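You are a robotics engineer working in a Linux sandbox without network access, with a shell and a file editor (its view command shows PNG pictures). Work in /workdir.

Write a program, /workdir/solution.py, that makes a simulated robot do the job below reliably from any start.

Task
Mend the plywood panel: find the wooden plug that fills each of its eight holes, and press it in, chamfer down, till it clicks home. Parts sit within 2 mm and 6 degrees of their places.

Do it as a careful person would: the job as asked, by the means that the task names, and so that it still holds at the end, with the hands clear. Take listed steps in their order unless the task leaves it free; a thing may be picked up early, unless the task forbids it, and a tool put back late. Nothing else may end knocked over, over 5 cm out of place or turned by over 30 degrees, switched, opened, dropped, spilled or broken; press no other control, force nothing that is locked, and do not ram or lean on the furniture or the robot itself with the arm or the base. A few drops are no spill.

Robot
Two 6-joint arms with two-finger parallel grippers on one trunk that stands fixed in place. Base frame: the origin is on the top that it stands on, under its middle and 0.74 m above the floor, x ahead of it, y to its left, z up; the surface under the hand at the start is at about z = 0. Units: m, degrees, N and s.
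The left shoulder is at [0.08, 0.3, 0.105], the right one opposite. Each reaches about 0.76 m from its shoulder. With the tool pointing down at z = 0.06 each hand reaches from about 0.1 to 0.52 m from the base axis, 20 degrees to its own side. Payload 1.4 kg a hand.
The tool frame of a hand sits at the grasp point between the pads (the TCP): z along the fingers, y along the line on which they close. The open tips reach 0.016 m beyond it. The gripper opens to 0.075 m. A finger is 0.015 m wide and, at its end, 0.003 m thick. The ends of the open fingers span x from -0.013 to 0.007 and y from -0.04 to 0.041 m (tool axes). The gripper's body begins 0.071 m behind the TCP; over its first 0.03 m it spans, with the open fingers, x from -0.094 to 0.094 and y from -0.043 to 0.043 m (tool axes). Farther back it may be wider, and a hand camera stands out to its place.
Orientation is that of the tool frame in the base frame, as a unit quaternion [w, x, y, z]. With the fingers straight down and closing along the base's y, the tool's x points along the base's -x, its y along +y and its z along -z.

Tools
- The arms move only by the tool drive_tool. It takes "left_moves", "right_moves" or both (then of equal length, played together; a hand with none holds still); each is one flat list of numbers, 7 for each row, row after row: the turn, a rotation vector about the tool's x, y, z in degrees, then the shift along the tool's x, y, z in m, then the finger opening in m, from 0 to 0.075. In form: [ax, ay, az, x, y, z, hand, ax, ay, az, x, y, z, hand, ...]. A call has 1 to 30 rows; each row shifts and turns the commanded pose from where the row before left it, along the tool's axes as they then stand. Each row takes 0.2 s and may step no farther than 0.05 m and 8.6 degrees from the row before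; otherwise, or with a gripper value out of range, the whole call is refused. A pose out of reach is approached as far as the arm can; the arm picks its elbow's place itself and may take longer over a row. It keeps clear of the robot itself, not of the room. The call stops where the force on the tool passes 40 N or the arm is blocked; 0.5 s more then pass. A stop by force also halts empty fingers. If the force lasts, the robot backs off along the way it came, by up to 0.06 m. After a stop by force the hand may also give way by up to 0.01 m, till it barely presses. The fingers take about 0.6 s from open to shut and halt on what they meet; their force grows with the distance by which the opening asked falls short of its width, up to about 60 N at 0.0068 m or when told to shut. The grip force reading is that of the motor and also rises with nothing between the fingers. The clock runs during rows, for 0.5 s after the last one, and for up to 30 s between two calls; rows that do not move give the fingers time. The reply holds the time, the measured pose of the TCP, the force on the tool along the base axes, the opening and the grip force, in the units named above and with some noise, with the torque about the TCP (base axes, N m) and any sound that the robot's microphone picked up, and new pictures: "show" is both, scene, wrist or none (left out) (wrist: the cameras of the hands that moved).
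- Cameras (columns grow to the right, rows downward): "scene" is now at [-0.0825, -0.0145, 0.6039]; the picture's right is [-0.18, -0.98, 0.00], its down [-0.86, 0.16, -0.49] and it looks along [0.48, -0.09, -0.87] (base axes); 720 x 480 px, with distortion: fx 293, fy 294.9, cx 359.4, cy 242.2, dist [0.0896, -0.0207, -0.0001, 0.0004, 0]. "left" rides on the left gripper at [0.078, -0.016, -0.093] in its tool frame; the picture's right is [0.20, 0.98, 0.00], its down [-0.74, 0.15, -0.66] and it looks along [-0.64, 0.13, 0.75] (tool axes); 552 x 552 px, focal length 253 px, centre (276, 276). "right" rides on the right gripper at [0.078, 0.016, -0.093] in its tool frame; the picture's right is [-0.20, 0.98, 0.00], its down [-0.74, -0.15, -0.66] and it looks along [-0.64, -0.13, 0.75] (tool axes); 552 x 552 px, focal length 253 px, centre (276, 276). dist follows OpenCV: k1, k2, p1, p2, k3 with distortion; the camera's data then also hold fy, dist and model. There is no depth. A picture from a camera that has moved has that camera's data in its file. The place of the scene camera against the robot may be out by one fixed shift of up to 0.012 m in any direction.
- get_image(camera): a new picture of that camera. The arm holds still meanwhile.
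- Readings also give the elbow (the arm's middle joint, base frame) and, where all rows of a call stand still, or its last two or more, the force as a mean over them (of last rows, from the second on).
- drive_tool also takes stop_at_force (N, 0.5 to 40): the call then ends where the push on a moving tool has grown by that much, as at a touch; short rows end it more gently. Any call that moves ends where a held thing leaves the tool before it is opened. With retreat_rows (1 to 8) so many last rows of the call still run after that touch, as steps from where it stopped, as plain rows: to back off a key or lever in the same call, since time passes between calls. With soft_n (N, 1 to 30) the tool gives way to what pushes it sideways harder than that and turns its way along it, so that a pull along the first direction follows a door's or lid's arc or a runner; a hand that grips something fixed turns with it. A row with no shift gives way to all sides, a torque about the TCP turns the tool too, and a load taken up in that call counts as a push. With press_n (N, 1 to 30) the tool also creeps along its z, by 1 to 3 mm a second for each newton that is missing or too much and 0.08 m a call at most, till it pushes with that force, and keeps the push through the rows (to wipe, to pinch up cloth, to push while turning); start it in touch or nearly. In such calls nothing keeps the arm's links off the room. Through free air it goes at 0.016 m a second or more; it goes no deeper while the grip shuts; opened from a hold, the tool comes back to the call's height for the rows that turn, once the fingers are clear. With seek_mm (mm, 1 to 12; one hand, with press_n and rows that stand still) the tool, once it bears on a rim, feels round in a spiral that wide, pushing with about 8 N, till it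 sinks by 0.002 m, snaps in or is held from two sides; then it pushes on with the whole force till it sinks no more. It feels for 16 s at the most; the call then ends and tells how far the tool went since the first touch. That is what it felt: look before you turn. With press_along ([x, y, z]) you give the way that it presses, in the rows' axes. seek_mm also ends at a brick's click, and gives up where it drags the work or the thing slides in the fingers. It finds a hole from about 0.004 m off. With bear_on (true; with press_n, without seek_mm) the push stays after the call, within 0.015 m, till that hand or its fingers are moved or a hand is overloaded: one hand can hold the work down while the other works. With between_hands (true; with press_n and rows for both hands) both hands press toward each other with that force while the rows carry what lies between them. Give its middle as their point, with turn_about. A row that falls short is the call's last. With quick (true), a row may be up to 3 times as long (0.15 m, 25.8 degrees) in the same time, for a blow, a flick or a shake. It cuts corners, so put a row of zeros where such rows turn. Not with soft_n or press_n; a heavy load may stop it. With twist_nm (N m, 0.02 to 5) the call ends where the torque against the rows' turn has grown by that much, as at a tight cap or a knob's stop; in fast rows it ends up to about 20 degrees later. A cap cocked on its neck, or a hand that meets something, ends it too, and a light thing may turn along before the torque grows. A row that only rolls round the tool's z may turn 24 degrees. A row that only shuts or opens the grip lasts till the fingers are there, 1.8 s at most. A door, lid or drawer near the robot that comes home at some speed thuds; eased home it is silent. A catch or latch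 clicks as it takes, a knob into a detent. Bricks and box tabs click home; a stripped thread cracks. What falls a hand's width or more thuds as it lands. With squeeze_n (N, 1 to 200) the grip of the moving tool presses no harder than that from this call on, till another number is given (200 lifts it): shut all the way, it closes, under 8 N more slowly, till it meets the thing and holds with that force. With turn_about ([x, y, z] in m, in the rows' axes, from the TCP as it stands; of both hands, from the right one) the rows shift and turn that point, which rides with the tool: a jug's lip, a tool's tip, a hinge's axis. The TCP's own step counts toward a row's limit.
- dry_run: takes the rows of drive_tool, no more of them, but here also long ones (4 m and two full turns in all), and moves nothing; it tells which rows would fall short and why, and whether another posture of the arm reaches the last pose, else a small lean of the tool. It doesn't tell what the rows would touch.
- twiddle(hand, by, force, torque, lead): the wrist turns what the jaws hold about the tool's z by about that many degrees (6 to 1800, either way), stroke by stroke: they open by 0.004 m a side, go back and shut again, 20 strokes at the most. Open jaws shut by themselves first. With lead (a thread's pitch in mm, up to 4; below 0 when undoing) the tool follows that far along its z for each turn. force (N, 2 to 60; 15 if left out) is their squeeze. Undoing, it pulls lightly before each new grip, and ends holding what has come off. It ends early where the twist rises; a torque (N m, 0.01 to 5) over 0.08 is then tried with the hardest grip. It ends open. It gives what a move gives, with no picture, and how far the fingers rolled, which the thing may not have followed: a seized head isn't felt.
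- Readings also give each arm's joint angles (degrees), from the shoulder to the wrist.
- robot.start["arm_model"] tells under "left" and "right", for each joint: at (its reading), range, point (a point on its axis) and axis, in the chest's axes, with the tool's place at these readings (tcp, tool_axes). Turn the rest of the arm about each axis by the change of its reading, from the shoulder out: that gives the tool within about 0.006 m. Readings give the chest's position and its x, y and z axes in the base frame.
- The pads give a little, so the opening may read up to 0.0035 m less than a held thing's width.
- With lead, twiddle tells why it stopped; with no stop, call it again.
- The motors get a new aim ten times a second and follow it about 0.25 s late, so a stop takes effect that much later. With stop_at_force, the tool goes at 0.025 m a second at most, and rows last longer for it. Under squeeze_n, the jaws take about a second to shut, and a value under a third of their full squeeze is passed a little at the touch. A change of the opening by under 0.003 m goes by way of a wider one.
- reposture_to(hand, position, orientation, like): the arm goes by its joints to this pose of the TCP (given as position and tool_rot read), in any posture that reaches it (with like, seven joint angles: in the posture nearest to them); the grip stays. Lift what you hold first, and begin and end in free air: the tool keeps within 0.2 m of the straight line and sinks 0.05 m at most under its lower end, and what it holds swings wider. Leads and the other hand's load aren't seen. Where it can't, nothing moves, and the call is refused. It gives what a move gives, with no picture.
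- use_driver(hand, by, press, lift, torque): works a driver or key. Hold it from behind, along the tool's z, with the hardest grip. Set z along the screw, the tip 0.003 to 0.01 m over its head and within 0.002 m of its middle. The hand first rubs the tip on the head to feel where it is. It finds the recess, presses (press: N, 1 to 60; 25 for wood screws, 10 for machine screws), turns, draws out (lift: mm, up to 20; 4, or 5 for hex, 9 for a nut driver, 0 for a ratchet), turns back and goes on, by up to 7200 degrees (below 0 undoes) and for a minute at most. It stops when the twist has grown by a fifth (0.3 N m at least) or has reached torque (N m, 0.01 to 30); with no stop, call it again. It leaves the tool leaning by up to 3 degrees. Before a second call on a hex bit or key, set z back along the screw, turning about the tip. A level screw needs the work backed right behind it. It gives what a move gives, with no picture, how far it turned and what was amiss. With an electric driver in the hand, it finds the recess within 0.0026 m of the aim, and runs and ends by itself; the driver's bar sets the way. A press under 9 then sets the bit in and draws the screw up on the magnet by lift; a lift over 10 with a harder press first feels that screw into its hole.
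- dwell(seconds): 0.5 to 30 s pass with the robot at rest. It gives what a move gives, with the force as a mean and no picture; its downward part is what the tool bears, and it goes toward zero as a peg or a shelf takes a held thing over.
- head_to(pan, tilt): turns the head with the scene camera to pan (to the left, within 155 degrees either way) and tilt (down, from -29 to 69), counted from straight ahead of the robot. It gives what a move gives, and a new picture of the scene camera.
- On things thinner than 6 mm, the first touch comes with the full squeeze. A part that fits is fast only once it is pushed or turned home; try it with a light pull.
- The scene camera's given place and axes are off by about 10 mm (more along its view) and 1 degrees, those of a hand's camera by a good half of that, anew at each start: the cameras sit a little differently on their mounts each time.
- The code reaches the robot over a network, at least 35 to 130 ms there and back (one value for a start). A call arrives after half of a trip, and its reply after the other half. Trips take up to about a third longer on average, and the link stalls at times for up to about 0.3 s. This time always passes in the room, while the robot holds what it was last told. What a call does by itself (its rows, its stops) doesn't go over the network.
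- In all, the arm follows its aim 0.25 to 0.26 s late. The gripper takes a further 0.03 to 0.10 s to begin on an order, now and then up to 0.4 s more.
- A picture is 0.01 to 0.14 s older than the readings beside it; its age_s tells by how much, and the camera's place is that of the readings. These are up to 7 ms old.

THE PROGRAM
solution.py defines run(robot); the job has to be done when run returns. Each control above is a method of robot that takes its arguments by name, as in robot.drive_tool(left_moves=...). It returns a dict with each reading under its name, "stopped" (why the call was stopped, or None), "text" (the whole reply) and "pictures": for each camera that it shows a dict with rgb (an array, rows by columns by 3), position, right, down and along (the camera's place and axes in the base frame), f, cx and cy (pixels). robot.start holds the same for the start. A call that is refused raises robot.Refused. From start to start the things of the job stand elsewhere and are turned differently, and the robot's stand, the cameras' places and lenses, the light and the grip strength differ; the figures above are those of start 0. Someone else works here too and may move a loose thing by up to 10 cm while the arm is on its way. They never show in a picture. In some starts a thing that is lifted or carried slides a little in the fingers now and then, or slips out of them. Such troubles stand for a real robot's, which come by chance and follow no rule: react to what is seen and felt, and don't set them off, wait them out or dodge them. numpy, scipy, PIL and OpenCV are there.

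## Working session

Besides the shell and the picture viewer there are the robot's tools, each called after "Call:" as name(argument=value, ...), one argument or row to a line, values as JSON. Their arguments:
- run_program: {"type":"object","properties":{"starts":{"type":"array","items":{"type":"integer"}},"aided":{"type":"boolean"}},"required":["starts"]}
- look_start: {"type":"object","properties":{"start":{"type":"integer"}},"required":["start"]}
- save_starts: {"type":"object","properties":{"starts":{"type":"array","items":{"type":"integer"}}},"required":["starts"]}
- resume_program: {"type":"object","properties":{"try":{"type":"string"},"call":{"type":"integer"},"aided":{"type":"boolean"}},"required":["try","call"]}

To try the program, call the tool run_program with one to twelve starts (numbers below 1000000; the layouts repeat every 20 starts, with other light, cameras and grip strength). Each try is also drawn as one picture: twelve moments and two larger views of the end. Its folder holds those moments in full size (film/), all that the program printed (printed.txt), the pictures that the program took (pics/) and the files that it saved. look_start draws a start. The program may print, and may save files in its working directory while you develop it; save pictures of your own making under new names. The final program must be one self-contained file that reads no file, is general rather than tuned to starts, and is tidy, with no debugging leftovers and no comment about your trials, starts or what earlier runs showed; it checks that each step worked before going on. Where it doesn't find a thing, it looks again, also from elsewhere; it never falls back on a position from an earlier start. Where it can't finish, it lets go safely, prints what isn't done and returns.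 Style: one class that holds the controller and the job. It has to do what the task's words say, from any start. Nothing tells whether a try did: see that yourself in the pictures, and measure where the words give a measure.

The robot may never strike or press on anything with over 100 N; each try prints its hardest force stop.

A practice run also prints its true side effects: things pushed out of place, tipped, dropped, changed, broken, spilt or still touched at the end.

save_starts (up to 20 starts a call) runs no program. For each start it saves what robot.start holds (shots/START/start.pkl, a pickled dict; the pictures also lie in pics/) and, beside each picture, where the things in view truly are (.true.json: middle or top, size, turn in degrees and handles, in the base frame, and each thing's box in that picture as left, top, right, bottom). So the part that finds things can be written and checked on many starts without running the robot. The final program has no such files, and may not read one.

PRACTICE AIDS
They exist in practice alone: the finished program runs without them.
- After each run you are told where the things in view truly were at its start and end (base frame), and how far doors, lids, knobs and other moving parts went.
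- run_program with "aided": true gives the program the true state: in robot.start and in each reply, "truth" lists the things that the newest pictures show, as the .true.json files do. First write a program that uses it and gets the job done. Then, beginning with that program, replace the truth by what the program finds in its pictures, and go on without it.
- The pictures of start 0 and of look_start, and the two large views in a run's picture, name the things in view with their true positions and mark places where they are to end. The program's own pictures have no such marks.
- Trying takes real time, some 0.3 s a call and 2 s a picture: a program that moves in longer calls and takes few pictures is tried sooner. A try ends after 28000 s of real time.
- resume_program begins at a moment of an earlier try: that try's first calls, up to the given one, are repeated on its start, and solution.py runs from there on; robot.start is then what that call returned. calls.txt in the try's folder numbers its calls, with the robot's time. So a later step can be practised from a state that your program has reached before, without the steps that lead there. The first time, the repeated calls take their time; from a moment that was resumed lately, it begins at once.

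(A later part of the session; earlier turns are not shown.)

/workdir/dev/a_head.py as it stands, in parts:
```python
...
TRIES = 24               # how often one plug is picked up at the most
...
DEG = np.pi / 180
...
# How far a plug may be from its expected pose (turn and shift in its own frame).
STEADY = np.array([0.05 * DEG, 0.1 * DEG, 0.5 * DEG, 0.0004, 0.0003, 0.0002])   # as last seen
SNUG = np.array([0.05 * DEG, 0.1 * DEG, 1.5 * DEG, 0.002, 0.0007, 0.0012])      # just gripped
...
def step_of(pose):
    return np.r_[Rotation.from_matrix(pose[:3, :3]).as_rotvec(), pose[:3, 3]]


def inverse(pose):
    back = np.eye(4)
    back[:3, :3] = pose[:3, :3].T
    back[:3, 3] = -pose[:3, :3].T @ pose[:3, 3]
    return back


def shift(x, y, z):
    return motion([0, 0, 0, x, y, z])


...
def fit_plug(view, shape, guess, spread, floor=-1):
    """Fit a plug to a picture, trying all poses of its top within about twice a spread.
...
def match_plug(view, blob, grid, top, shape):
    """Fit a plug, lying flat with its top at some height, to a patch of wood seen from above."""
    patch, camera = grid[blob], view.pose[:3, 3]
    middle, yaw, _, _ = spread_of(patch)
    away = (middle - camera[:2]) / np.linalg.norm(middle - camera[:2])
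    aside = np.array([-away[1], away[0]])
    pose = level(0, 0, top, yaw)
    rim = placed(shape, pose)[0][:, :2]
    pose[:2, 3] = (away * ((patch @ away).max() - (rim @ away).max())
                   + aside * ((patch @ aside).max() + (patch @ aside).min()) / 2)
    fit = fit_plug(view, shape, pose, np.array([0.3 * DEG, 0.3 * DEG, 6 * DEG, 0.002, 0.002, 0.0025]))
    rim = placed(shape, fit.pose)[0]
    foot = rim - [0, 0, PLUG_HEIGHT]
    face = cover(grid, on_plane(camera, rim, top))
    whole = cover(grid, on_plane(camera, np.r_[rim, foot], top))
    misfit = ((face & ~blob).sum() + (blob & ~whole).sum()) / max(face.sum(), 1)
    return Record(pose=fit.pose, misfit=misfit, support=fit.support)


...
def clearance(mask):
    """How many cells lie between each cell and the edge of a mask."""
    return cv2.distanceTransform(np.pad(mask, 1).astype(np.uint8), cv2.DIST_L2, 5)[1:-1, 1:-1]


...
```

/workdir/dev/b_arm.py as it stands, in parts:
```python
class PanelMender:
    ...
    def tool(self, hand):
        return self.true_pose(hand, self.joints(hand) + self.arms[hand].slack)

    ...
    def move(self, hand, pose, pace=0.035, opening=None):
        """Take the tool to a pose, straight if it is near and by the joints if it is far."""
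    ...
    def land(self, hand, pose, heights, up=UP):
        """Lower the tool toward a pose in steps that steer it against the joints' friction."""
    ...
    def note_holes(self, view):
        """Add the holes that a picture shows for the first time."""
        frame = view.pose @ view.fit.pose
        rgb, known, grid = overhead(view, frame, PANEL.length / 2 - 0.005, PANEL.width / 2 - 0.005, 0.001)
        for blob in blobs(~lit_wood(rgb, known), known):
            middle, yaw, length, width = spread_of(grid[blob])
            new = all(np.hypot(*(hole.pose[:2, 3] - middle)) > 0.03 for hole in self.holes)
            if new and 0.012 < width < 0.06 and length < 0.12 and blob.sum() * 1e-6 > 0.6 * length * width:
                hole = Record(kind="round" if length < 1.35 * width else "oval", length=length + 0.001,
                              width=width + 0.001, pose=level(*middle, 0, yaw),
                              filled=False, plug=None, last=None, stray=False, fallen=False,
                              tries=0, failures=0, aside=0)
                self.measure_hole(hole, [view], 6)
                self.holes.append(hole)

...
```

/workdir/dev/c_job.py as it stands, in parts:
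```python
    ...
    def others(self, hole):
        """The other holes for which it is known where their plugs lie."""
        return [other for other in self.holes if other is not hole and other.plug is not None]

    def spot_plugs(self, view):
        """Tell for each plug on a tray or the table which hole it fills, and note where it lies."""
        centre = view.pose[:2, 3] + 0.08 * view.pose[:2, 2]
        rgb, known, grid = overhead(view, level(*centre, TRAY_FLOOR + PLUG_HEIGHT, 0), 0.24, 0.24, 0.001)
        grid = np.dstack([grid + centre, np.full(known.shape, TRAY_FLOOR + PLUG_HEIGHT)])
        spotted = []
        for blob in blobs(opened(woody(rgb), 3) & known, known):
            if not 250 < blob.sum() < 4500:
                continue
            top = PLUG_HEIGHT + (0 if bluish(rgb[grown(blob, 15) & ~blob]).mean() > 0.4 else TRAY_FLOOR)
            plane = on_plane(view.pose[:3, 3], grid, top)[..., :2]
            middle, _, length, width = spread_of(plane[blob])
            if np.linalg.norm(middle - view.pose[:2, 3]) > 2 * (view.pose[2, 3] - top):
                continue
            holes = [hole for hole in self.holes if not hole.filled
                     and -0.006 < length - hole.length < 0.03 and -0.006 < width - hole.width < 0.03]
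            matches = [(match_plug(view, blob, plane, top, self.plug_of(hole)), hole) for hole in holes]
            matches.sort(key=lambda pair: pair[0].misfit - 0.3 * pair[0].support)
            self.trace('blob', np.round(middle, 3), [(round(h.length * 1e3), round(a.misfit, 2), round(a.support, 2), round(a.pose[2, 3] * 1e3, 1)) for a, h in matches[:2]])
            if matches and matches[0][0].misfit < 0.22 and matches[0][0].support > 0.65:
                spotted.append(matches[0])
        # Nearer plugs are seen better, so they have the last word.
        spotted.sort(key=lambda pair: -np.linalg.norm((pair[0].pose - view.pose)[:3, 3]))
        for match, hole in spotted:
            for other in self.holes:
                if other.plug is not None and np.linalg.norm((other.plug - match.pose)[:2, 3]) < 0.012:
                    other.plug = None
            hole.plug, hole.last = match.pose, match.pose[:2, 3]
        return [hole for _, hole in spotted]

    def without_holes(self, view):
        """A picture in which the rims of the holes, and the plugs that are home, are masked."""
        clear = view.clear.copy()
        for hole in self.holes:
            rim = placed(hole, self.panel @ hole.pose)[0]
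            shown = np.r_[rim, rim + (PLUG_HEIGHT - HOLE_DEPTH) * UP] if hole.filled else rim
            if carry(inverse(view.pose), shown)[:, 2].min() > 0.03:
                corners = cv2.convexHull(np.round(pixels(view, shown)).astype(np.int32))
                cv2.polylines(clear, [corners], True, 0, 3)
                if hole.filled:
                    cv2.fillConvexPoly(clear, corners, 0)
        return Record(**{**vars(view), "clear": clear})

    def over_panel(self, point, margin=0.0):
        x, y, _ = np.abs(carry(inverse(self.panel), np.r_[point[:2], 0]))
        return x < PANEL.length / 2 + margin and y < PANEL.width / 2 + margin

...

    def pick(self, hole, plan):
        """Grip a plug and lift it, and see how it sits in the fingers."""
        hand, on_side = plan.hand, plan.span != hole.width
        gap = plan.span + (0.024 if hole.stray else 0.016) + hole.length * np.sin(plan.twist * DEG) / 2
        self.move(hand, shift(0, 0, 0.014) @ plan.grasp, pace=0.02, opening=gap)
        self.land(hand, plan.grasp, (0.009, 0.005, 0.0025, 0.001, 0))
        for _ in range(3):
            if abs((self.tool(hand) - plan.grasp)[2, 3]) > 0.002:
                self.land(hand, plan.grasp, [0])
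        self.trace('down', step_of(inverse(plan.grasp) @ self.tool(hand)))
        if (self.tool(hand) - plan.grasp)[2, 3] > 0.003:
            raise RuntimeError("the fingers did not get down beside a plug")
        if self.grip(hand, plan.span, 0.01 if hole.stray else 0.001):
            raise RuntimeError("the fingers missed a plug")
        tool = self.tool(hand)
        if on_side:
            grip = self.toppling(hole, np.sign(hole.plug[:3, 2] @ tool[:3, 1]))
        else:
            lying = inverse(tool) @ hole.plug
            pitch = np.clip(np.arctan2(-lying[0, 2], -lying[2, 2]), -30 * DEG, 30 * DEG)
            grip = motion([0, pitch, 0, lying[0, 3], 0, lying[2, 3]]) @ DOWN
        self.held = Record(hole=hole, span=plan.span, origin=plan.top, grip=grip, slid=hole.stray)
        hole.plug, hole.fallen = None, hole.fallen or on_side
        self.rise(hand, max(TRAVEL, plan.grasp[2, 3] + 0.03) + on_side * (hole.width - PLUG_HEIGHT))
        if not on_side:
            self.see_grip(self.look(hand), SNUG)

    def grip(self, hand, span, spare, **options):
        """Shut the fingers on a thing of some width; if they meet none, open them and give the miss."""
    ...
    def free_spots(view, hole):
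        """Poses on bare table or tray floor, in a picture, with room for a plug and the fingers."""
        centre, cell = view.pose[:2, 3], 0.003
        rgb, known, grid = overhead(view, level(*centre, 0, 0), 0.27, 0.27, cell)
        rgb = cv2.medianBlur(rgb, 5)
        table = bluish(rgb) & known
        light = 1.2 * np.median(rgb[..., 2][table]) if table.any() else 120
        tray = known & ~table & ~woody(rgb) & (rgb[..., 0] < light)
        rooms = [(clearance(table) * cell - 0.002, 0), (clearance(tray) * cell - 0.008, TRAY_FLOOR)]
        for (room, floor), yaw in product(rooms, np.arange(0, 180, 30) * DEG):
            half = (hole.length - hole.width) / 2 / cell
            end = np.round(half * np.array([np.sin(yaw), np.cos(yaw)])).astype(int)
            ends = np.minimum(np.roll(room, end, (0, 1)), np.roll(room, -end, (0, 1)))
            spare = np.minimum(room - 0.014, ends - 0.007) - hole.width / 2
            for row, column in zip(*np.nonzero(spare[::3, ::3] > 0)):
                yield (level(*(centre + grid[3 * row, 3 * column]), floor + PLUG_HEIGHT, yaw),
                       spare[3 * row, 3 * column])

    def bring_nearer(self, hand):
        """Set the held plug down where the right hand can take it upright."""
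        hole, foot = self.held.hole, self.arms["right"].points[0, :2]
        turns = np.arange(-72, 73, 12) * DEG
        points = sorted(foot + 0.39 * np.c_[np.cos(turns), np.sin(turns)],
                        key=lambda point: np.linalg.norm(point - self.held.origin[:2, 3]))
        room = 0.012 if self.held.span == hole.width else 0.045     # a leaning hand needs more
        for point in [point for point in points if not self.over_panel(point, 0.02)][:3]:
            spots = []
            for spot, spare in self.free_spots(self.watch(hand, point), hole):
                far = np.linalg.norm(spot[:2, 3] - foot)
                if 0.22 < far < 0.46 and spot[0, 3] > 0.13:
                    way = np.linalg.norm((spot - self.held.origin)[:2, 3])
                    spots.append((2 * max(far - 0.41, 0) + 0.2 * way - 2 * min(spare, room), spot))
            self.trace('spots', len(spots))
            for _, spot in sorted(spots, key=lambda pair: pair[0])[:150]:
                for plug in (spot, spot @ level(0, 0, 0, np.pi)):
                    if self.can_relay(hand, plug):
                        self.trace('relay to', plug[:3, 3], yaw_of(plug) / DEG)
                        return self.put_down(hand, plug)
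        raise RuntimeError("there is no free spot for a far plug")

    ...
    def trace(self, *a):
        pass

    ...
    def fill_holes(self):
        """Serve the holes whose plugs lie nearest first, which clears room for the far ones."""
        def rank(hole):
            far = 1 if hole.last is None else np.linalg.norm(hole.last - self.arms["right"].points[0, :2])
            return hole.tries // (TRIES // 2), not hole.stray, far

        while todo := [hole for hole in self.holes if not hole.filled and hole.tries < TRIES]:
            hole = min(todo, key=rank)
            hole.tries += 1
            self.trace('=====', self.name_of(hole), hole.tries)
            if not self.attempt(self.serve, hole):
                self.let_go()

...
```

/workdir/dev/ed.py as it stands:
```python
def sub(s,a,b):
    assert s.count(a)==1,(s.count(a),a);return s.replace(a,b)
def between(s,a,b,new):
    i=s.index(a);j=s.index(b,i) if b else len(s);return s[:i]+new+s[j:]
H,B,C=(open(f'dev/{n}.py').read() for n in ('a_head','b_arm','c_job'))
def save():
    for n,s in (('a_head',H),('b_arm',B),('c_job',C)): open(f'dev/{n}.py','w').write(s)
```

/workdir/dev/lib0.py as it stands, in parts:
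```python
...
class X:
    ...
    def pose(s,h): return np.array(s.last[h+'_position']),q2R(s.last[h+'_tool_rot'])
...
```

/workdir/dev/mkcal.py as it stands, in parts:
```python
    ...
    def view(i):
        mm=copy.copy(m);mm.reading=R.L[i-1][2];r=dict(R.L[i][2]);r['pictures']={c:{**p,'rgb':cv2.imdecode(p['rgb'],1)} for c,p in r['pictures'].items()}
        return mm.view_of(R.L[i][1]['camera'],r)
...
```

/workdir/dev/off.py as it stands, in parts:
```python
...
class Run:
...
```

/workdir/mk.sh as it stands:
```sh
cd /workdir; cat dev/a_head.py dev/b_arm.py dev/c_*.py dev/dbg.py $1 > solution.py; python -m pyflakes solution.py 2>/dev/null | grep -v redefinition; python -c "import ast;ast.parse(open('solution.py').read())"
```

```bash
cd /workdir; cat > dev/t77.py <<'EOF'
import pickle,numpy as np,collections
O=pickle.load(open('dev/ident.pkl','rb'))
Z=collections.defaultdict(list)
for name,c,h,t,far,res in O:
    a=[[x for x in r if abs(x[0]-t)<=1] for r in res]
    if h=='left' and a[0]: Z[name].append((a[0][0][3]*1e3,a[1][0][3]*1e3))
for k,v in Z.items():
    v=np.array(v)
    if abs(np.median(v[:,1]))>3.5 or v[:,1].std()>2: print(k,len(v),np.round(np.median(v,0),1),np.round(v.std(0),1))
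print('all sd',np.round(np.median([np.std(v,0) for v in Z.values()],0),2),len(Z))
def ev(vi,hand,w,lim,sup):
    ok=bad=none=0;N=[]
    for name,c,h,t,far,res in O:
        if h!=hand or not t: continue
        r=sorted(res[vi],key=lambda x:x[1]-w*x[2])
        if not (r and r[0][1]-w*r[0][2]<lim and r[0][2]>sup): none+=1;N.append((name[-4:],c,t,round(float(far),1),[(a,round(float(b),2),round(float(s),2)) for a,b,s,z,l in r[:1]]))
        elif abs(r[0][0]-t)<=1: ok+=1
        else: bad+=1
    return (ok,bad,none),N
for hand,vi in (('left',0),('left',1),('right',0)):
    for w,lim,sup in ((.6,-.2,.65),(.6,-.25,.65),(.5,-.15,.65),(.5,-.17,.7),(1,-.6,.65)): print(hand,vi,w,lim,sup,ev(vi,hand,w,lim,sup)[0])
for n in ev(0,'right',.5,-.15,.65)[1]: print(n)
EOF
python dev/t77.py
```

```text
030_start101 13 [-3.1 -4. ] [0.8 0.8]
031_start119 8 [-2.4 -3.8] [0.7 0.6]
033_start241 9 [-3.  -3.7] [0.7 0.5]
033_start261 9 [-3.2 -4.1] [0.8 0.8]
033_start281 10 [-3.1 -3.8] [0.3 0.5]
035_start5421 9 [-2.9 -3.6] [0.6 0.6]
035_start5784 13 [-3.3 -3.7] [0.6 0.6]
035_start6147 10 [-3.3 -5. ] [1.1 1.1]
035_start6631 46 [3.4 4.7] [2.9 1.9]
all sd [0.58 0.65] 37
left 0 0.6 -0.2 0.65 (380, 5, 5)
left 0 0.6 -0.25 0.65 (380, 5, 5)
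left 0 0.5 -0.15 0.65 (380, 5, 5)
left 0 0.5 -0.17 0.7 (380, 5, 5)
left 0 1 -0.6 0.65 (378, 5, 7)
left 1 0.6 -0.2 0.65 (385, 5, 0)
left 1 0.6 -0.25 0.65 (385, 5, 0)
left 1 0.5 -0.15 0.65 (384, 5, 1)
left 1 0.5 -0.17 0.7 (384, 5, 1)
left 1 1 -0.6 0.65 (385, 5, 0)
right 0 0.6 -0.2 0.65 (175, 0, 8)
right 0 0.6 -0.25 0.65 (168, 0, 15)
right 0 0.5 -0.15 0.65 (170, 0, 13)
right 0 0.5 -0.17 0.7 (167, 0, 16)
right 0 1 -0.6 0.65 (173, 0, 10)
('t104', 45, 30, 1.8, [(40, 0.19, 0.45)])
('t104', 47, 20, 1.4, [(20, 0.41, 0.94)])
('t114', 48, 20, 1.5, [(25, 0.09, 0.6)])
('t261', 45, 20, 1.4, [(20, 0.36, 0.91)])
('5663', 49, 20, 1.5, [(25, 0.13, 0.63)])
('5905', 41, 20, 1.3, [(20, 0.32, 0.89)])
('6147', 48, 20, 1.4, [(20, 0.34, 0.94)])
('6268', 43, 20, 1.5, [(20, 0.41, 0.98)])
('6389', 49, 40, 2.0, [(62, 0.54, 0.63)])
('6631', 53, 58, 1.5, [(59, 0.35, 0.95)])
('6631', 59, 25, 1.2, [(25, 0.3, 0.88)])
('6631', 59, 58, 1.6, [(59, 0.35, 0.91)])
('6631', 91, 20, 1.4, [(20, 0.34, 0.96)])
```

```bash
cd /workdir && python - <<'EOF'
exec(open('dev/ed.py').read())
H=sub(H,'''STEADY = np''','''FLAT = {"right": np.array([0.3 * DEG, 0.3 * DEG, 6 * DEG, 0.002, 0.002, 0.0025]),  # lying, by camera
        "left": np.array([0.3 * DEG, 0.3 * DEG, 6 * DEG, 0.003, 0.003, 0.005])}
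STEADY = np''')
H=sub(H,'''    fit = fit_plug(view, shape, pose, np.array([0.3 * DEG, 0.3 * DEG, 6 * DEG, 0.002, 0.002, 0.0025]))
''','''    fit = fit_plug(view, shape, pose, FLAT[view.hand])
''')
H=sub(H,'''    return Record(pose=fit.pose, misfit=misfit, support=fit.support)''','''    return Record(pose=fit.pose, support=fit.support, merit=0.6 * fit.support - misfit)''')
B=sub(B,'''filled=False, plug=None, last=None, stray=False, fallen=False,
                              tries=0,''','''filled=False, plug=None, last=None, sure=False, stray=False,
                              fallen=False, tries=0,''')
C=between(C,'''            matches.sort(key=lambda pair: pair[0].misfit''','''    def without_holes''','''            matches.sort(key=lambda pair: -pair[0].merit)
            self.trace('blob', np.round(middle, 3), [(round(h.length * 1e3), round(a.merit, 2), round(a.support, 2), round(a.pose[2, 3] * 1e3, 1)) for a, h in matches[:2]])
            if matches and matches[0][0].merit > 0.2 and matches[0][0].support > 0.65:
                spotted.append(matches[0])
        # Nearer plugs are seen better, so they have the last word.
        spotted.sort(key=lambda pair: -np.linalg.norm((pair[0].pose - view.pose)[:3, 3]))
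        return [hole for match, hole in spotted if self.note_plug(hole, match.pose, view.hand == "right")]

    def note_plug(self, hole, pose, sure):
        """Note where a hole's plug lies, unless a surer camera has seen another plug there."""
        rivals = [other for other in self.others(hole) if np.linalg.norm((other.plug - pose)[:2, 3]) < 0.016]
        if not sure and any(other.sure for other in rivals):
            return False
        for other in rivals:
            other.plug = other.last = None
        stayed = hole.plug is not None and np.linalg.norm((hole.plug - pose)[:2, 3]) < 0.016
        hole.plug, hole.last, hole.sure = pose, pose[:2, 3], sure or (hole.sure and stayed)
        return True

''')
C=sub(C,'''(clearance(table) * cell - 0.002, 0)''','''(clearance(table) * cell - 0.006, 0)''')
C=sub(C,'''if not self.over_panel(point, 0.02)][:3]:''','''if not self.over_panel(point, 0.02)][:6]:''')
C=between(C,'''        gap = plan.span + (0.024 if hole.stray''','''        if self.grip(hand, plan.span, 0.01''','''        gap = plan.span + hole.length * np.sin(plan.twist * DEG) / 2
        if not any(self.straddle(plan, gap + play) for play in (0.024 if hole.stray else 0.016, 0.008)):
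            raise RuntimeError("the fingers did not get down beside a plug")
''')
C=sub(C,'''    def pick(self, hole, plan):''','''    def straddle(self, plan, gap):
        """Lower the open fingers on both sides of a plug; tells whether they got to the right depth."""
        hand = plan.hand
        self.move(hand, shift(0, 0, 0.014) @ plan.grasp, pace=0.02, opening=gap)
        self.land(hand, plan.grasp, (0.009, 0.005, 0.0025, 0.001, 0))
        for _ in range(3):
            if abs((self.tool(hand) - plan.grasp)[2, 3]) > 0.002:
                self.land(hand, plan.grasp, [0])
        self.trace('down', step_of(inverse(plan.grasp) @ self.tool(hand)))
        return abs((self.tool(hand) - plan.grasp)[2, 3]) < 0.003

    def pick(self, hole, plan):''')
C=sub(C,'''            return hole.tries // (TRIES // 2), not hole.stray, far''','''            return hole.tries // 4, not hole.stray, far''')
C=sub(C,'''        """Serve the holes whose plugs lie nearest first, which clears room for the far ones."""''','''        """Serve the nearest plugs first, which clears room for the far ones; stubborn ones wait."""''')
save()
EOF
grep -n "misfit" dev/a_head.py dev/b_arm.py dev/c_job.py; grep -hE " down " runs/03[0135]_*/dbg.txt | sed -E 's/.*\[ *//; s/\]//' | awk '{z=$6; n++; if (z>3||z<-3) b++; if (z>2.5||z<-2.5) c++} END{print n,b,c}'
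```

```text
dev/a_head.py:450:    misfit = ((face & ~blob).sum() + (blob & ~whole).sum()) / max(face.sum(), 1)
dev/a_head.py:451:    return Record(pose=fit.pose, support=fit.support, merit=0.6 * fit.support - misfit)
508 12 25
```

```bash
cd /workdir && for f in runs/03[0135]_*/dbg.txt; do awk -v f=${f:9:10} '/ plan /{p=$4" "$5} / down /{s=$0; sub(/.*\[ */,"",s); sub(/\]/,"",s); split(s,a," "); if (a[6]>3||a[6]<-3) print f,$1,p,"["s"]"}' $f; done
```

```text
start100/d 342 right True [0.   0.2  0.1  0.3 -0.7  4.7]
start102/d 87 right True [0.  0.3 0.4 1.6 0.1 3.3]
start102/d 231 right True [-0.3  0.  -0.1  0.5  1.1  3.1]
start108/d 325 right True [-0.1 -0.4 -0.2 -1.4  0.4 -3.2]
start108/d 325 right True [325 547s TROUBLE the fingers did not get down beside a plug]
start112/d 89 right True [0.4  0.1 -0.  -0.4 -1.7  5.5]
start114/d 394 right True [-0.   0.1  0.2 -0.1 -0.6  3.3]
start118/d 152 right True [0.   0.  -0.2 -0.9  0.5  3.9]
start118/d 298 right False [298 503s TROUBLE the fingers did not get down beside a plug]
start5421/ 200 right True [0.5  0.1  0.   0.1 -0.4 -3.9]
start5421/ 200 right True [200 354s TROUBLE the fingers did not get down beside a plug]
start5421/ 212 right True [-0.8  0.4 -0.2 -1.2  1.4  6. ]
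```

```bash
cd /workdir && sh mk.sh && python -c "
import ast;ast.parse(open('solution.py').read())"
```

```text
(no output)
```

Call:
run_program(
  starts=[6631,5421,7752,7873,7994,8115,8236,8357,8478,8599,8600,8721],
)

```text
start 6631: the program ran to its end; ended at 661 s after 415 calls; force stops 0; side effects: none; picture: runs/036_start6631/film.png
truly, at the start (base frame, m): plywood panel middle [0.279, -0.289, 0.012], turned -92.0 degrees; medium round plug middle [0.229, -0.603, 0.012], turned -87.0 degrees; small boat plug middle [0.313, 0.086, 0.012], turned -87.0 degrees; tiny round plug middle [0.284, 0.172, 0.012], turned -73.0 degrees; large oval plug middle [0.219, 0.13, 0.012], turned -65.0 degrees; small oval plug middle [0.24, -0.699, 0.012], turned -122.0 degrees; large round plug middle [0.355, 0.185, 0.012], turned -73.0 degrees; large boat plug middle [0.16, -0.661, 0.012], turned -75.0 degrees; small round plug middle [0.252, 0.041, 0.012], turned -73.0 degrees; plug tray middle [0.302, 0.114, 0.006], turned -73.0 degrees; sound board middle [0.666, 0.054, 0.036], turned -90.0 degrees; sound board middle [0.67, 0.051, 0.012], turned -89.0 degrees; plug tray middle [0.232, -0.657, 0.006], turned -87.0 degrees
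truly, at the end (base frame, m): plywood panel middle [0.279, -0.288, 0.012], turned -92.0 degrees; medium round plug middle [0.231, -0.129, 0.025], turned 34.0 degrees; small boat plug middle [0.21, -0.234, 0.025], turned 88.0 degrees; tiny round plug middle [0.24, -0.328, 0.025], turned -79.0 degrees; large oval plug middle [0.211, -0.445, 0.025], turned 88.0 degrees; small oval plug middle [0.349, -0.14, 0.026], turned 88.0 degrees; large round plug middle [0.32, -0.223, 0.026], turned -85.0 degrees; large boat plug middle [0.34, -0.346, 0.025], turned -92.0 degrees; small round plug middle [0.308, -0.438, 0.025], turned -162.0 degrees; plug tray middle [0.232, -0.657, 0.006], turned -87.0 degrees; plug tray middle [0.302, 0.114, 0.006], turned -73.0 degrees; sealed glue tub middle [0.66, 0.7, 0.062], turned -105.0 degrees

start 5421: the program ran to its end; ended at 654 s after 394 calls; force stops 0; side effects: none; picture: runs/036_start5421/film.png
truly, at the start (base frame, m): plywood panel middle [0.364, -0.284, 0.012], turned -95.0 degrees; medium round plug middle [0.345, -0.627, 0.012], turned -96.0 degrees; small boat plug middle [0.213, 0.048, 0.012], turned -108.0 degrees; tiny round plug middle [0.218, 0.138, 0.012], turned -94.0 degrees; large oval plug middle [0.141, 0.123, 0.012], turned -86.0 degrees; small oval plug middle [0.339, -0.724, 0.012], turned -131.0 degrees; large round plug middle [0.289, 0.125, 0.012], turned -94.0 degrees; large boat plug middle [0.267, -0.674, 0.012], turned -84.0 degrees; small round plug middle [0.14, 0.028, 0.012], turned -94.0 degrees; plug tray middle [0.214, 0.078, 0.006], turned -94.0 degrees; sound board middle [0.666, 0.054, 0.036], turned -90.0 degrees; sound board middle [0.67, 0.051, 0.012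], turned -89.0 degrees; plug tray middle [0.339, -0.682, 0.006], turned -96.0 degrees
truly, at the end (base frame, m): plywood panel middle [0.364, -0.284, 0.012], turned -95.0 degrees; medium round plug middle [0.325, -0.122, 0.025], turned -84.0 degrees; small boat plug middle [0.297, -0.227, 0.025], turned -95.0 degrees; tiny round plug middle [0.323, -0.322, 0.025], turned 92.0 degrees; large oval plug middle [0.287, -0.436, 0.026], turned 86.0 degrees; small oval plug middle [0.442, -0.14, 0.025], turned -95.0 degrees; large round plug middle [0.408, -0.221, 0.025], turned -97.0 degrees; large boat plug middle [0.421, -0.345, 0.026], turned -95.0 degrees; small round plug middle [0.384, -0.435, 0.025], turned 158.0 degrees; plug tray middle [0.339, -0.682, 0.006], turned -96.0 degrees; plug tray middle [0.214, 0.078, 0.006], turned -94.0 degrees

start 7752: the program ran to its end; ended at 798 s after 477 calls; force stops 0; side effects: none; picture: runs/036_start7752/film.png
truly, at the start (base frame, m): plywood panel middle [0.362, -0.282, 0.012], turned -82.0 degrees; medium round plug middle [0.358, -0.63, 0.012], turned -62.0 degrees; small boat plug middle [0.361, 0.081, 0.012], turned -105.0 degrees; tiny round plug middle [0.36, 0.171, 0.012], turned -91.0 degrees; large oval plug middle [0.285, 0.152, 0.012], turned -83.0 degrees; small oval plug middle [0.408, -0.713, 0.012], turned -97.0 degrees; large round plug middle [0.432, 0.162, 0.012], turned -91.0 degrees; large boat plug middle [0.321, -0.712, 0.012], turned -50.0 degrees; small round plug middle [0.289, 0.056, 0.012], turned -91.0 degrees; plug tray middle [0.359, 0.111, 0.006], turned -91.0 degrees; sound board middle [0.666, 0.054, 0.036], turned -90.0 degrees; sound board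 middle [0.67, 0.051, 0.012], turned -89.0 degrees; plug tray middle [0.384, -0.679, 0.006], turned -62.0 degrees
truly, at the end (base frame, m): plywood panel middle [0.362, -0.281, 0.012], turned -82.0 degrees; medium round plug middle [0.288, -0.133, 0.025], turned -37.0 degrees; small boat plug middle [0.284, -0.24, 0.025], turned 98.0 degrees; tiny round plug middle [0.33, -0.327, 0.025], turned -116.0 degrees; large oval plug middle [0.321, -0.447, 0.025], turned -82.0 degrees; small oval plug middle [0.406, -0.124, 0.025], turned 98.0 degrees; large round plug middle [0.391, -0.209, 0.025], turned -115.0 degrees; large boat plug middle [0.432, -0.328, 0.025], turned -82.0 degrees; small round plug middle [0.416, -0.424, 0.025], turned -170.0 degrees; plug tray middle [0.384, -0.679, 0.006], turned -62.0 degrees; plug tray middle [0.359, 0.111, 0.006], turned -91.0 degrees; sealed glue tub middle [0.66, 0.7, 0.062], turned -105.0 degrees

start 7873: the program ran to its end; ended at 760 s after 462 calls; force stops 0; side effects: none; picture: runs/036_start7873/film.png
truly, at the start (base frame, m): plywood panel middle [0.302, -0.269, 0.012], turned -91.0 degrees; medium round plug middle [0.295, -0.614, 0.012], turned -60.0 degrees; small boat plug middle [0.314, 0.091, 0.012], turned -99.0 degrees; tiny round plug middle [0.304, 0.181, 0.012], turned -85.0 degrees; large oval plug middle [0.231, 0.154, 0.012], turned -77.0 degrees; small oval plug middle [0.348, -0.696, 0.012], turned -95.0 degrees; large round plug middle [0.376, 0.179, 0.012], turned -85.0 degrees; large boat plug middle [0.26, -0.698, 0.012], turned -48.0 degrees; small round plug middle [0.244, 0.06, 0.012], turned -85.0 degrees; plug tray middle [0.309, 0.121, 0.006], turned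 -85.0 degrees; sound board middle [0.666, 0.054, 0.036], turned -90.0 degrees; sound board middle [0.67, 0.051, 0.012], turned -89.0 degrees; plug tray middle [0.323, -0.662, 0.006], turned -60.0 degrees
truly, at the end (base frame, m): plywood panel middle [0.302, -0.269, 0.012], turned -91.0 degrees; medium round plug middle [0.253, -0.11, 0.025], turned 74.0 degrees; small boat plug middle [0.232, -0.216, 0.025], turned 89.0 degrees; tiny round plug middle [0.263, -0.309, 0.025], turned -122.0 degrees; large oval plug middle [0.234, -0.426, 0.025], turned 89.0 degrees; small oval plug middle [0.371, -0.121, 0.025], turned 88.0 degrees; large round plug middle [0.342, -0.203, 0.025], turned -97.0 degrees; large boat plug middle [0.363, -0.326, 0.025], turned -91.0 degrees; small round plug middle [0.332, -0.419, 0.025], turned 179.0 degrees; plug tray middle [0.323, -0.662, 0.006], turned -60.0 degrees; plug tray middle [0.309, 0.121, 0.006], turned -85.0 degrees; sealed glue tub middle [0.66, 0.7, 0.062], turned -105.0 degrees

start 7994: the program ran to its end; ended at 635 s after 412 calls; force stops 0; side effects: none; picture: runs/036_start7994/film.png
truly, at the start (base frame, m): plywood panel middle [0.344, -0.279, 0.012], turned -83.0 degrees; medium round plug middle [0.363, -0.631, 0.012], turned -109.0 degrees; small boat plug middle [0.299, 0.077, 0.012], turned -112.0 degrees; tiny round plug middle [0.31, 0.166, 0.012], turned -98.0 degrees; large oval plug middle [0.233, 0.157, 0.012], turned -90.0 degrees; small oval plug middle [0.336, -0.724, 0.012], turned -144.0 degrees; large round plug middle [0.38, 0.148, 0.012], turned -98.0 degrees; large boat plug middle [0.277, -0.659, 0.012], turned -97.0 degrees; small round plug middle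 [0.224, 0.062, 0.012], turned -98.0 degrees; plug tray middle [0.302, 0.107, 0.006], turned -98.0 degrees; sound board middle [0.666, 0.054, 0.036], turned -90.0 degrees; sound board middle [0.67, 0.051, 0.012], turned -89.0 degrees; plug tray middle [0.345, -0.683, 0.006], turned -109.0 degrees
truly, at the end (base frame, m): plywood panel middle [0.344, -0.279, 0.012], turned -83.0 degrees; medium round plug middle [0.273, -0.129, 0.025], turned 36.0 degrees; small boat plug middle [0.267, -0.237, 0.025], turned 97.0 degrees; tiny round plug middle [0.312, -0.325, 0.025], turned -123.0 degrees; large oval plug middle [0.301, -0.444, 0.025], turned 98.0 degrees; small oval plug middle [0.391, -0.122, 0.025], turned 97.0 degrees; large round plug middle [0.374, -0.208, 0.025], turned -127.0 degrees; large boat plug middle [0.413, -0.327, 0.025], turned -83.0 degrees; small round plug middle [0.396, -0.423, 0.025], turned 172.0 degrees; plug tray middle [0.345, -0.683, 0.006], turned -109.0 degrees; plug tray middle [0.302, 0.107, 0.006], turned -98.0 degrees

start 8115: the program ran to its end; ended at 674 s after 423 calls; force stops 0; side effects: none; picture: runs/036_start8115/film.png
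truly, at the start (base frame, m): plywood panel middle [0.32, -0.28, 0.012], turned -99.0 degrees; small boat plug middle [0.297, 0.074, 0.012], turned -100.0 degrees; tiny round plug middle [0.289, 0.164, 0.012], turned -86.0 degrees; large oval plug middle [0.216, 0.139, 0.012], turned -78.0 degrees; small oval plug middle [0.369, -0.686, 0.012], turned -122.0 degrees; large round plug middle [0.362, 0.16, 0.012], turned -86.0 degrees; large boat plug middle [0.29, -0.648, 0.012], turned -75.0 degrees; small round plug middle [0.227, 0.044, 0.012], turned -86.0 degrees; plug tray middle [0.293, 0.104, 0.006], turned -86.0 degrees; sound board middle [0.666, 0.054, 0.036], turned -90.0 degrees; plug tray middle [0.362, -0.644, 0.006], turned -87.0 degrees; sound board middle [0.67, 0.051, 0.012], turned -89.0 degrees
truly, at the end (base frame, m): plywood panel middle [0.32, -0.28, 0.012], turned -99.0 degrees; medium round plug middle [0.292, -0.116, 0.025], turned 16.0 degrees; small boat plug middle [0.257, -0.218, 0.025], turned 81.0 degrees; tiny round plug middle [0.276, -0.315, 0.025], turned -128.0 degrees; large oval plug middle [0.233, -0.427, 0.026], turned 81.0 degrees; small oval plug middle [0.407, -0.142, 0.025], turned 82.0 degrees; large round plug middle [0.368, -0.22, 0.025], turned -104.0 degrees; large boat plug middle [0.373, -0.345, 0.025], turned 82.0 degrees; small round plug middle [0.33, -0.433, 0.025], turned 174.0 degrees; plug tray middle [0.363, -0.644, 0.006], turned -87.0 degrees; plug tray middle [0.293, 0.104, 0.006], turned -86.0 degrees

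start 8236: the program ran to its end; ended at 709 s after 436 calls; force stops 0; side effects: none; picture: runs/036_start8236/film.png
truly, at the start (base frame, m): plywood panel middle [0.305, -0.282, 0.012], turned -93.0 degrees; medium round plug middle [0.278, -0.619, 0.012], turned -76.0 degrees; small boat plug middle [0.31, 0.086, 0.012], turned -106.0 degrees; tiny round plug middle [0.311, 0.176, 0.012], turned -92.0 degrees; large oval plug middle [0.235, 0.158, 0.012], turned -84.0 degrees; small oval plug middle [0.307, -0.712, 0.012], turned -111.0 degrees; large round plug middle [0.382, 0.166, 0.012], turned -92.0 degrees; large boat plug middle [0.222, -0.69, 0.012], turned -64.0 degrees; small round plug middle [0.238, 0.063, 0.012], turned -92.0 degrees; plug tray middle [0.309, 0.116, 0.006], turned -92.0 degrees; sound board middle [0.666, 0.054, 0.036], turned -90.0 degrees; sound board middle [0.67, 0.051, 0.012], turned -89.0 degrees; plug tray middle [0.291, -0.673, 0.006], turned -76.0 degrees
truly, at the end (base frame, m): plywood panel middle [0.305, -0.282, 0.012], turned -93.0 degrees; medium round plug middle [0.262, -0.121, 0.025], turned 37.0 degrees; small boat plug middle [0.237, -0.226, 0.025], turned 86.0 degrees; tiny round plug middle [0.264, -0.321, 0.025], turned -128.0 degrees; large oval plug middle [0.232, -0.436, 0.025], turned 87.0 degrees; small oval plug middle [0.379, -0.136, 0.025], turned -93.0 degrees; large round plug middle [0.347, -0.217, 0.026], turned -104.0 degrees; large boat plug middle [0.364, -0.341, 0.026], turned -94.0 degrees; small round plug middle [0.329, -0.432, 0.025], turned 170.0 degrees; plug tray middle [0.291, -0.673, 0.006], turned -76.0 degrees; plug tray middle [0.309, 0.116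, 0.006], turned -92.0 degrees; sealed glue tub middle [0.66, 0.7, 0.062], turned -105.0 degrees

start 8357: the program ran to its end; ended at 685 s after 415 calls; force stops 0; side effects: none; picture: runs/036_start8357/film.png
truly, at the start (base frame, m): plywood panel middle [0.281, -0.292, 0.012], turned -90.0 degrees; medium round plug middle [0.272, -0.628, 0.012], turned -61.0 degrees; small boat plug middle [0.299, 0.087, 0.012], turned -81.0 degrees; tiny round plug middle [0.262, 0.169, 0.012], turned -67.0 degrees; large oval plug middle [0.201, 0.121, 0.012], turned -59.0 degrees; small oval plug middle [0.323, -0.711, 0.012], turned -96.0 degrees; large round plug middle [0.331, 0.19, 0.012], turned -67.0 degrees; large boat plug middle [0.236, -0.711, 0.012], turned -49.0 degrees; small round plug middle [0.243, 0.035, 0.012], turned -67.0 degrees; plug tray middle [0.285, 0.113, 0.006], turned -67.0 degrees; sound board middle [0.666, 0.054, 0.036], turned -90.0 degrees; sound board middle [0.67, 0.051, 0.012], turned -89.0 degrees; plug tray middle [0.299, -0.676, 0.006], turned -61.0 degrees
truly, at the end (base frame, m): plywood panel middle [0.28, -0.292, 0.012], turned -90.0 degrees; medium round plug middle [0.229, -0.133, 0.025], turned 97.0 degrees; small boat plug middle [0.21, -0.239, 0.025], turned -91.0 degrees; tiny round plug middle [0.242, -0.332, 0.025], turned -71.0 degrees; large oval plug middle [0.215, -0.449, 0.025], turned 90.0 degrees; small oval plug middle [0.347, -0.142, 0.026], turned 90.0 degrees; large round plug middle [0.32, -0.225, 0.025], turned -75.0 degrees; large boat plug middle [0.342, -0.348, 0.025], turned -90.0 degrees; small round plug middle [0.313, -0.441, 0.025], turned -161.0 degrees; plug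 tray middle [0.299, -0.676, 0.006], turned -61.0 degrees; plug tray middle [0.285, 0.113, 0.006], turned -67.0 degrees

start 8478: the program ran to its end; ended at 628 s after 427 calls; force stops 0; side effects: none; picture: runs/036_start8478/film.png
truly, at the start (base frame, m): plywood panel middle [0.281, -0.286, 0.012], turned -86.0 degrees; medium round plug middle [0.253, -0.636, 0.012], turned -57.0 degrees; small boat plug middle [0.386, 0.069, 0.012], turned -87.0 degrees; tiny round plug middle [0.358, 0.154, 0.012], turned -73.0 degrees; large oval plug middle [0.292, 0.113, 0.012], turned -65.0 degrees; small oval plug middle [0.31, -0.714, 0.012], turned -92.0 degrees; large round plug middle [0.429, 0.167, 0.012], turned -73.0 degrees; large boat plug middle [0.223, -0.721, 0.012], turned -45.0 degrees; small round plug middle [0.324, 0.024, 0.012], turned -73.0 degrees; plug tray middle [0.376, 0.097, 0.006], turned -73.0 degrees; sound board middle [0.666, 0.054, 0.036], turned -90.0 degrees; sound board middle [0.67, 0.051, 0.012], turned -89.0 degrees; plug tray middle [0.283, -0.682, 0.006], turned -57.0 degrees
truly, at the end (base frame, m): plywood panel middle [0.28, -0.286, 0.012], turned -86.0 degrees; medium round plug middle [0.217, -0.132, 0.025], turned 37.0 degrees; small boat plug middle [0.206, -0.239, 0.025], turned -86.0 degrees; tiny round plug middle [0.246, -0.33, 0.025], turned -107.0 degrees; large oval plug middle [0.228, -0.448, 0.026], turned 94.0 degrees; small oval plug middle [0.335, -0.132, 0.025], turned 94.0 degrees; large round plug middle [0.314, -0.217, 0.026], turned -100.0 degrees; large boat plug middle [0.347, -0.337, 0.025], turned -86.0 degrees; small round plug middle [0.324, -0.432, 0.025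], turned -150.0 degrees; plug tray middle [0.283, -0.682, 0.006], turned -57.0 degrees; plug tray middle [0.376, 0.097, 0.006], turned -73.0 degrees; sealed glue tub middle [0.66, 0.7, 0.062], turned -105.0 degrees

start 8599: the program ran to its end; ended at 650 s after 390 calls; force stops 0; side effects: none; picture: runs/036_start8599/film.png
truly, at the start (base frame, m): plywood panel middle [0.361, -0.283, 0.012], turned -83.0 degrees; medium round plug middle [0.304, -0.621, 0.012], turned -104.0 degrees; small boat plug middle [0.228, 0.076, 0.012], turned -121.0 degrees; tiny round plug middle [0.252, 0.163, 0.012], turned -107.0 degrees; large oval plug middle [0.175, 0.166, 0.012], turned -99.0 degrees; small oval plug middle [0.286, -0.716, 0.012], turned -139.0 degrees; large round plug middle [0.319, 0.134, 0.012], turned -107.0 degrees; large boat plug middle [0.221, -0.657, 0.012], turned -92.0 degrees; small round plug middle [0.152, 0.073, 0.012], turned -107.0 degrees; plug tray middle [0.235, 0.106, 0.006], turned -107.0 degrees; sound board middle [0.666, 0.054, 0.036], turned -90.0 degrees; sound board middle [0.67, 0.051, 0.012], turned -89.0 degrees; plug tray middle [0.291, -0.674, 0.006], turned -104.0 degrees
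truly, at the end (base frame, m): plywood panel middle [0.361, -0.283, 0.012], turned -83.0 degrees; medium round plug middle [0.29, -0.133, 0.025], turned 40.0 degrees; small boat plug middle [0.284, -0.24, 0.025], turned -82.0 degrees; tiny round plug middle [0.328, -0.329, 0.025], turned -134.0 degrees; large oval plug middle [0.317, -0.448, 0.026], turned -83.0 degrees; small oval plug middle [0.408, -0.126, 0.025], turned -83.0 degrees; large round plug middle [0.391, -0.212, 0.026], turned -129.0 degrees; large boat plug middle [0.43, -0.331, 0.025], turned -83.0 degrees; small round plug middle [0.412, -0.427, 0.025], turned 154.0 degrees; plug tray middle [0.291, -0.674, 0.006], turned -104.0 degrees; plug tray middle [0.235, 0.106, 0.006], turned -107.0 degrees; sealed glue tub middle [0.66, 0.7, 0.062], turned -105.0 degrees

start 8600: the program ran to its end; ended at 724 s after 455 calls; force stops 1, the hardest at 40 N; side effects: none; picture: runs/036_start8600/film.png
truly, at the start (base frame, m): plywood panel middle [0.353, -0.269, 0.012], turned -91.0 degrees; small boat plug middle [0.374, 0.083, 0.012], turned -125.0 degrees; tiny round plug middle [0.404, 0.167, 0.012], turned -111.0 degrees; large oval plug middle [0.327, 0.176, 0.012], turned -103.0 degrees; small oval plug middle [0.367, -0.696, 0.012], turned -126.0 degrees; large round plug middle [0.469, 0.134, 0.012], turned -111.0 degrees; large boat plug middle [0.291, -0.652, 0.012], turned -79.0 degrees; small round plug middle [0.298, 0.085, 0.012], turned -111.0 degrees; plug tray middle [0.383, 0.111, 0.006], turned -111.0 degrees; sound board middle [0.666, 0.054, 0.036], turned -90.0 degrees; plug tray middle [0.363, -0.654, 0.006], turned -91.0 degrees; sound board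 middle [0.67, 0.051, 0.012], turned -89.0 degrees
truly, at the end (base frame, m): plywood panel middle [0.354, -0.269, 0.012], turned -91.0 degrees; medium round plug middle [0.305, -0.109, 0.025], turned -19.0 degrees; small boat plug middle [0.284, -0.215, 0.025], turned -91.0 degrees; tiny round plug middle [0.315, -0.309, 0.025], turned -145.0 degrees; large oval plug middle [0.286, -0.425, 0.025], turned 89.0 degrees; small oval plug middle [0.423, -0.12, 0.026], turned -91.0 degrees; large round plug middle [0.394, -0.203, 0.025], turned -72.0 degrees; large boat plug middle [0.415, -0.326, 0.025], turned -91.0 degrees; small round plug middle [0.383, -0.418, 0.025], turned -120.0 degrees; plug tray middle [0.363, -0.654, 0.006], turned -91.0 degrees; plug tray middle [0.383, 0.111, 0.006], turned -111.0 degrees; sealed glue tub middle [0.66, 0.7, 0.062], turned -105.0 degrees

start 8721: the program ran to its end; ended at 592 s after 372 calls; force stops 0; side effects: none; picture: runs/036_start8721/film.png
truly, at the start (base frame, m): plywood panel middle [0.364, -0.284, 0.012], turned -95.0 degrees; medium round plug middle [0.345, -0.627, 0.012], turned -96.0 degrees; small boat plug middle [0.213, 0.048, 0.012], turned -108.0 degrees; tiny round plug middle [0.218, 0.138, 0.012], turned -94.0 degrees; large oval plug middle [0.141, 0.123, 0.012], turned -86.0 degrees; small oval plug middle [0.339, -0.724, 0.012], turned -131.0 degrees; large round plug middle [0.289, 0.125, 0.012], turned -94.0 degrees; large boat plug middle [0.267, -0.674, 0.012], turned -84.0 degrees; small round plug middle [0.14, 0.028, 0.012], turned -94.0 degrees; plug tray middle [0.214, 0.078, 0.006], turned -94.0 degrees; sound board middle [0.666, 0.054, 0.036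], turned -90.0 degrees; sound board middle [0.67, 0.051, 0.012], turned -89.0 degrees; plug tray middle [0.339, -0.682, 0.006], turned -96.0 degrees
truly, at the end (base frame, m): plywood panel middle [0.364, -0.284, 0.012], turned -95.0 degrees; medium round plug middle [0.325, -0.123, 0.025], turned 36.0 degrees; small boat plug middle [0.297, -0.227, 0.025], turned -95.0 degrees; tiny round plug middle [0.322, -0.322, 0.025], turned 92.0 degrees; large oval plug middle [0.287, -0.436, 0.026], turned -95.0 degrees; small oval plug middle [0.442, -0.141, 0.025], turned -95.0 degrees; large round plug middle [0.408, -0.221, 0.026], turned -96.0 degrees; large boat plug middle [0.421, -0.345, 0.026], turned -95.0 degrees; small round plug middle [0.384, -0.436, 0.025], turned 156.0 degrees; plug tray middle [0.339, -0.682, 0.006], turned -96.0 degrees; plug tray middle [0.214, 0.078, 0.006], turned -94.0 degrees
```

```bash
cd /workdir; grep -B5 -A3 "passed its limit" runs/036_start8600/dbg.txt | cut -c1-260; cat > dev/t78.py <<'EOF'
exec(open('dev/off.py').read())
for name in ('035_start6510','036_start8600'):
    R=Run(name)
    for i,(n,k,r) in enumerate(R.L):
        if 'passed its limit' in (r.get('stopped') or ''):
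            print(name,i,{a:b for a,b in k.items() if 'moves' not in a},r['stopped'])
            for j in (i-1,i): 
                q=R.L[j][2];print('   ',q['time'],q['right_position'],q['right_wrist_force'],q.get('right_mean force'),q['right_moment'],q['right_joint angles'])
            print('   ',[l for l in r['text'].split('\n') if not l.startswith(('left','right_','time','chest','head ','stopped'))])
EOF
python dev/t78.py; grep -c " down " runs/036_*/dbg.txt | tr '\n' ' '; for f in runs/036_*/dbg.txt; do grep -c "=====" $f; done | tr '\n' ' '
```

```text
366 594s shut 0.0183 0.0204
368 595s grip [ 0.   0.  -0.   0.1 -0.4  1.1] 0.96
370 599s grip [ 0.   0.   0.  -0.   0.2  0.1] 0.89
370 599s panel [ 0.  -0.   0.   0.2 -0.8 -0.1] 1.0 166 1.0 51
377 604s   landed [ 0.   0.  -0.1 -0.1 -0.8  5.8] [0.9, -1.4, 2.4]
378       >> stopped in row 2 (right hand): the force on the tool passed its limit at 40 N (the readings are from after the  ['the right tool went since the first touch: [0.0011, 0.001, -0.0045]', 'stops so far: 1, the hardest at 40 N']
378 615s   seek [ 0.4 -0.2  0.2  0.8  0.   1.6] [-0.9, 0.4, 0.9] False
384 620s   lies [ 1.  -0.5 -0.  -0.6 -0.2  0.1] 1.0
390       >> stopped in row 8 (right hand): the force on the tool changed by as much as was asked; the commanded pose now l snap ['stops so far: 1, the hardest at 40 N']
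035_start6510 65 {'press_n': 15, 'seek_mm': 2} stopped in row 2 (right hand): the force on the tool passed its limit at 40 N (the readings are from after the stop); the commanded pose is now the measured one
    137.2 [0.3966, -0.4128, 0.0464] [2.8, -0.7, 1.2] None [0.03, 0.01, -0.01] [-18.5, 32.4, 0.0, 81.3, 68.9, 90.9, 3.5]
    146.3 [0.3974, -0.4144, 0.0409] [-1.2, 0.0, 0.4] [0.26, -0.28, 9.13] [-0.03, 0.06, -0.03] [-18.7, 32.7, 0.0, 82.1, 67.7, 90.9, 2.8]
    ["right joints allow a turn about the tool's z of: [120.0, -120.0]", 'the right tool went since the first touch: [0.0008, -0.0014, -0.0055]', 'stops so far: 1, the hardest at 40 N']
036_start8600 378 {'press_n': 15, 'seek_mm': 2} stopped in row 2 (right hand): the force on the tool passed its limit at 40 N (the readings are from after the stop); the commanded pose is now the measured one
    604.4 [0.3139, -0.3103, 0.0444] [0.9, -1.4, 2.4] None [0.03, 0.01, -0.01] [-1.3, 10.1, 0.0, 112.5, 59.1, 90.7, -3.1]
    614.7 [0.3147, -0.3096, 0.0401] [-0.9, 0.4, 0.9] [0.52, 0.3, 9.55] [0.01, 0.03, -0.03] [-1.3, 10.5, 0.0, 113.1, 58.0, 90.4, -3.5]
    ["right joints allow a turn about the tool's z of: [130.0, -120.0]", 'the right tool went since the first touch: [0.0011, 0.001, -0.0045]', 'stops so far: 1, the hardest at 40 N']
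runs/036_start5421/dbg.txt:11 runs/036_start6631/dbg.txt:12 runs/036_start7752/dbg.txt:14 runs/036_start7873/dbg.txt:14 runs/036_start7994/dbg.txt:13 runs/036_start8115/dbg.txt:13 runs/036_start8236/dbg.txt:13 runs/036_start8357/dbg.txt:12 runs/036_start8478/dbg.txt:14 runs/036_start8599/dbg.txt:12 runs/036_start8600/dbg.txt:13 runs/036_start8721/dbg.txt:11 11 12 14 14 13 13 13 12 14 12 13 11 
```

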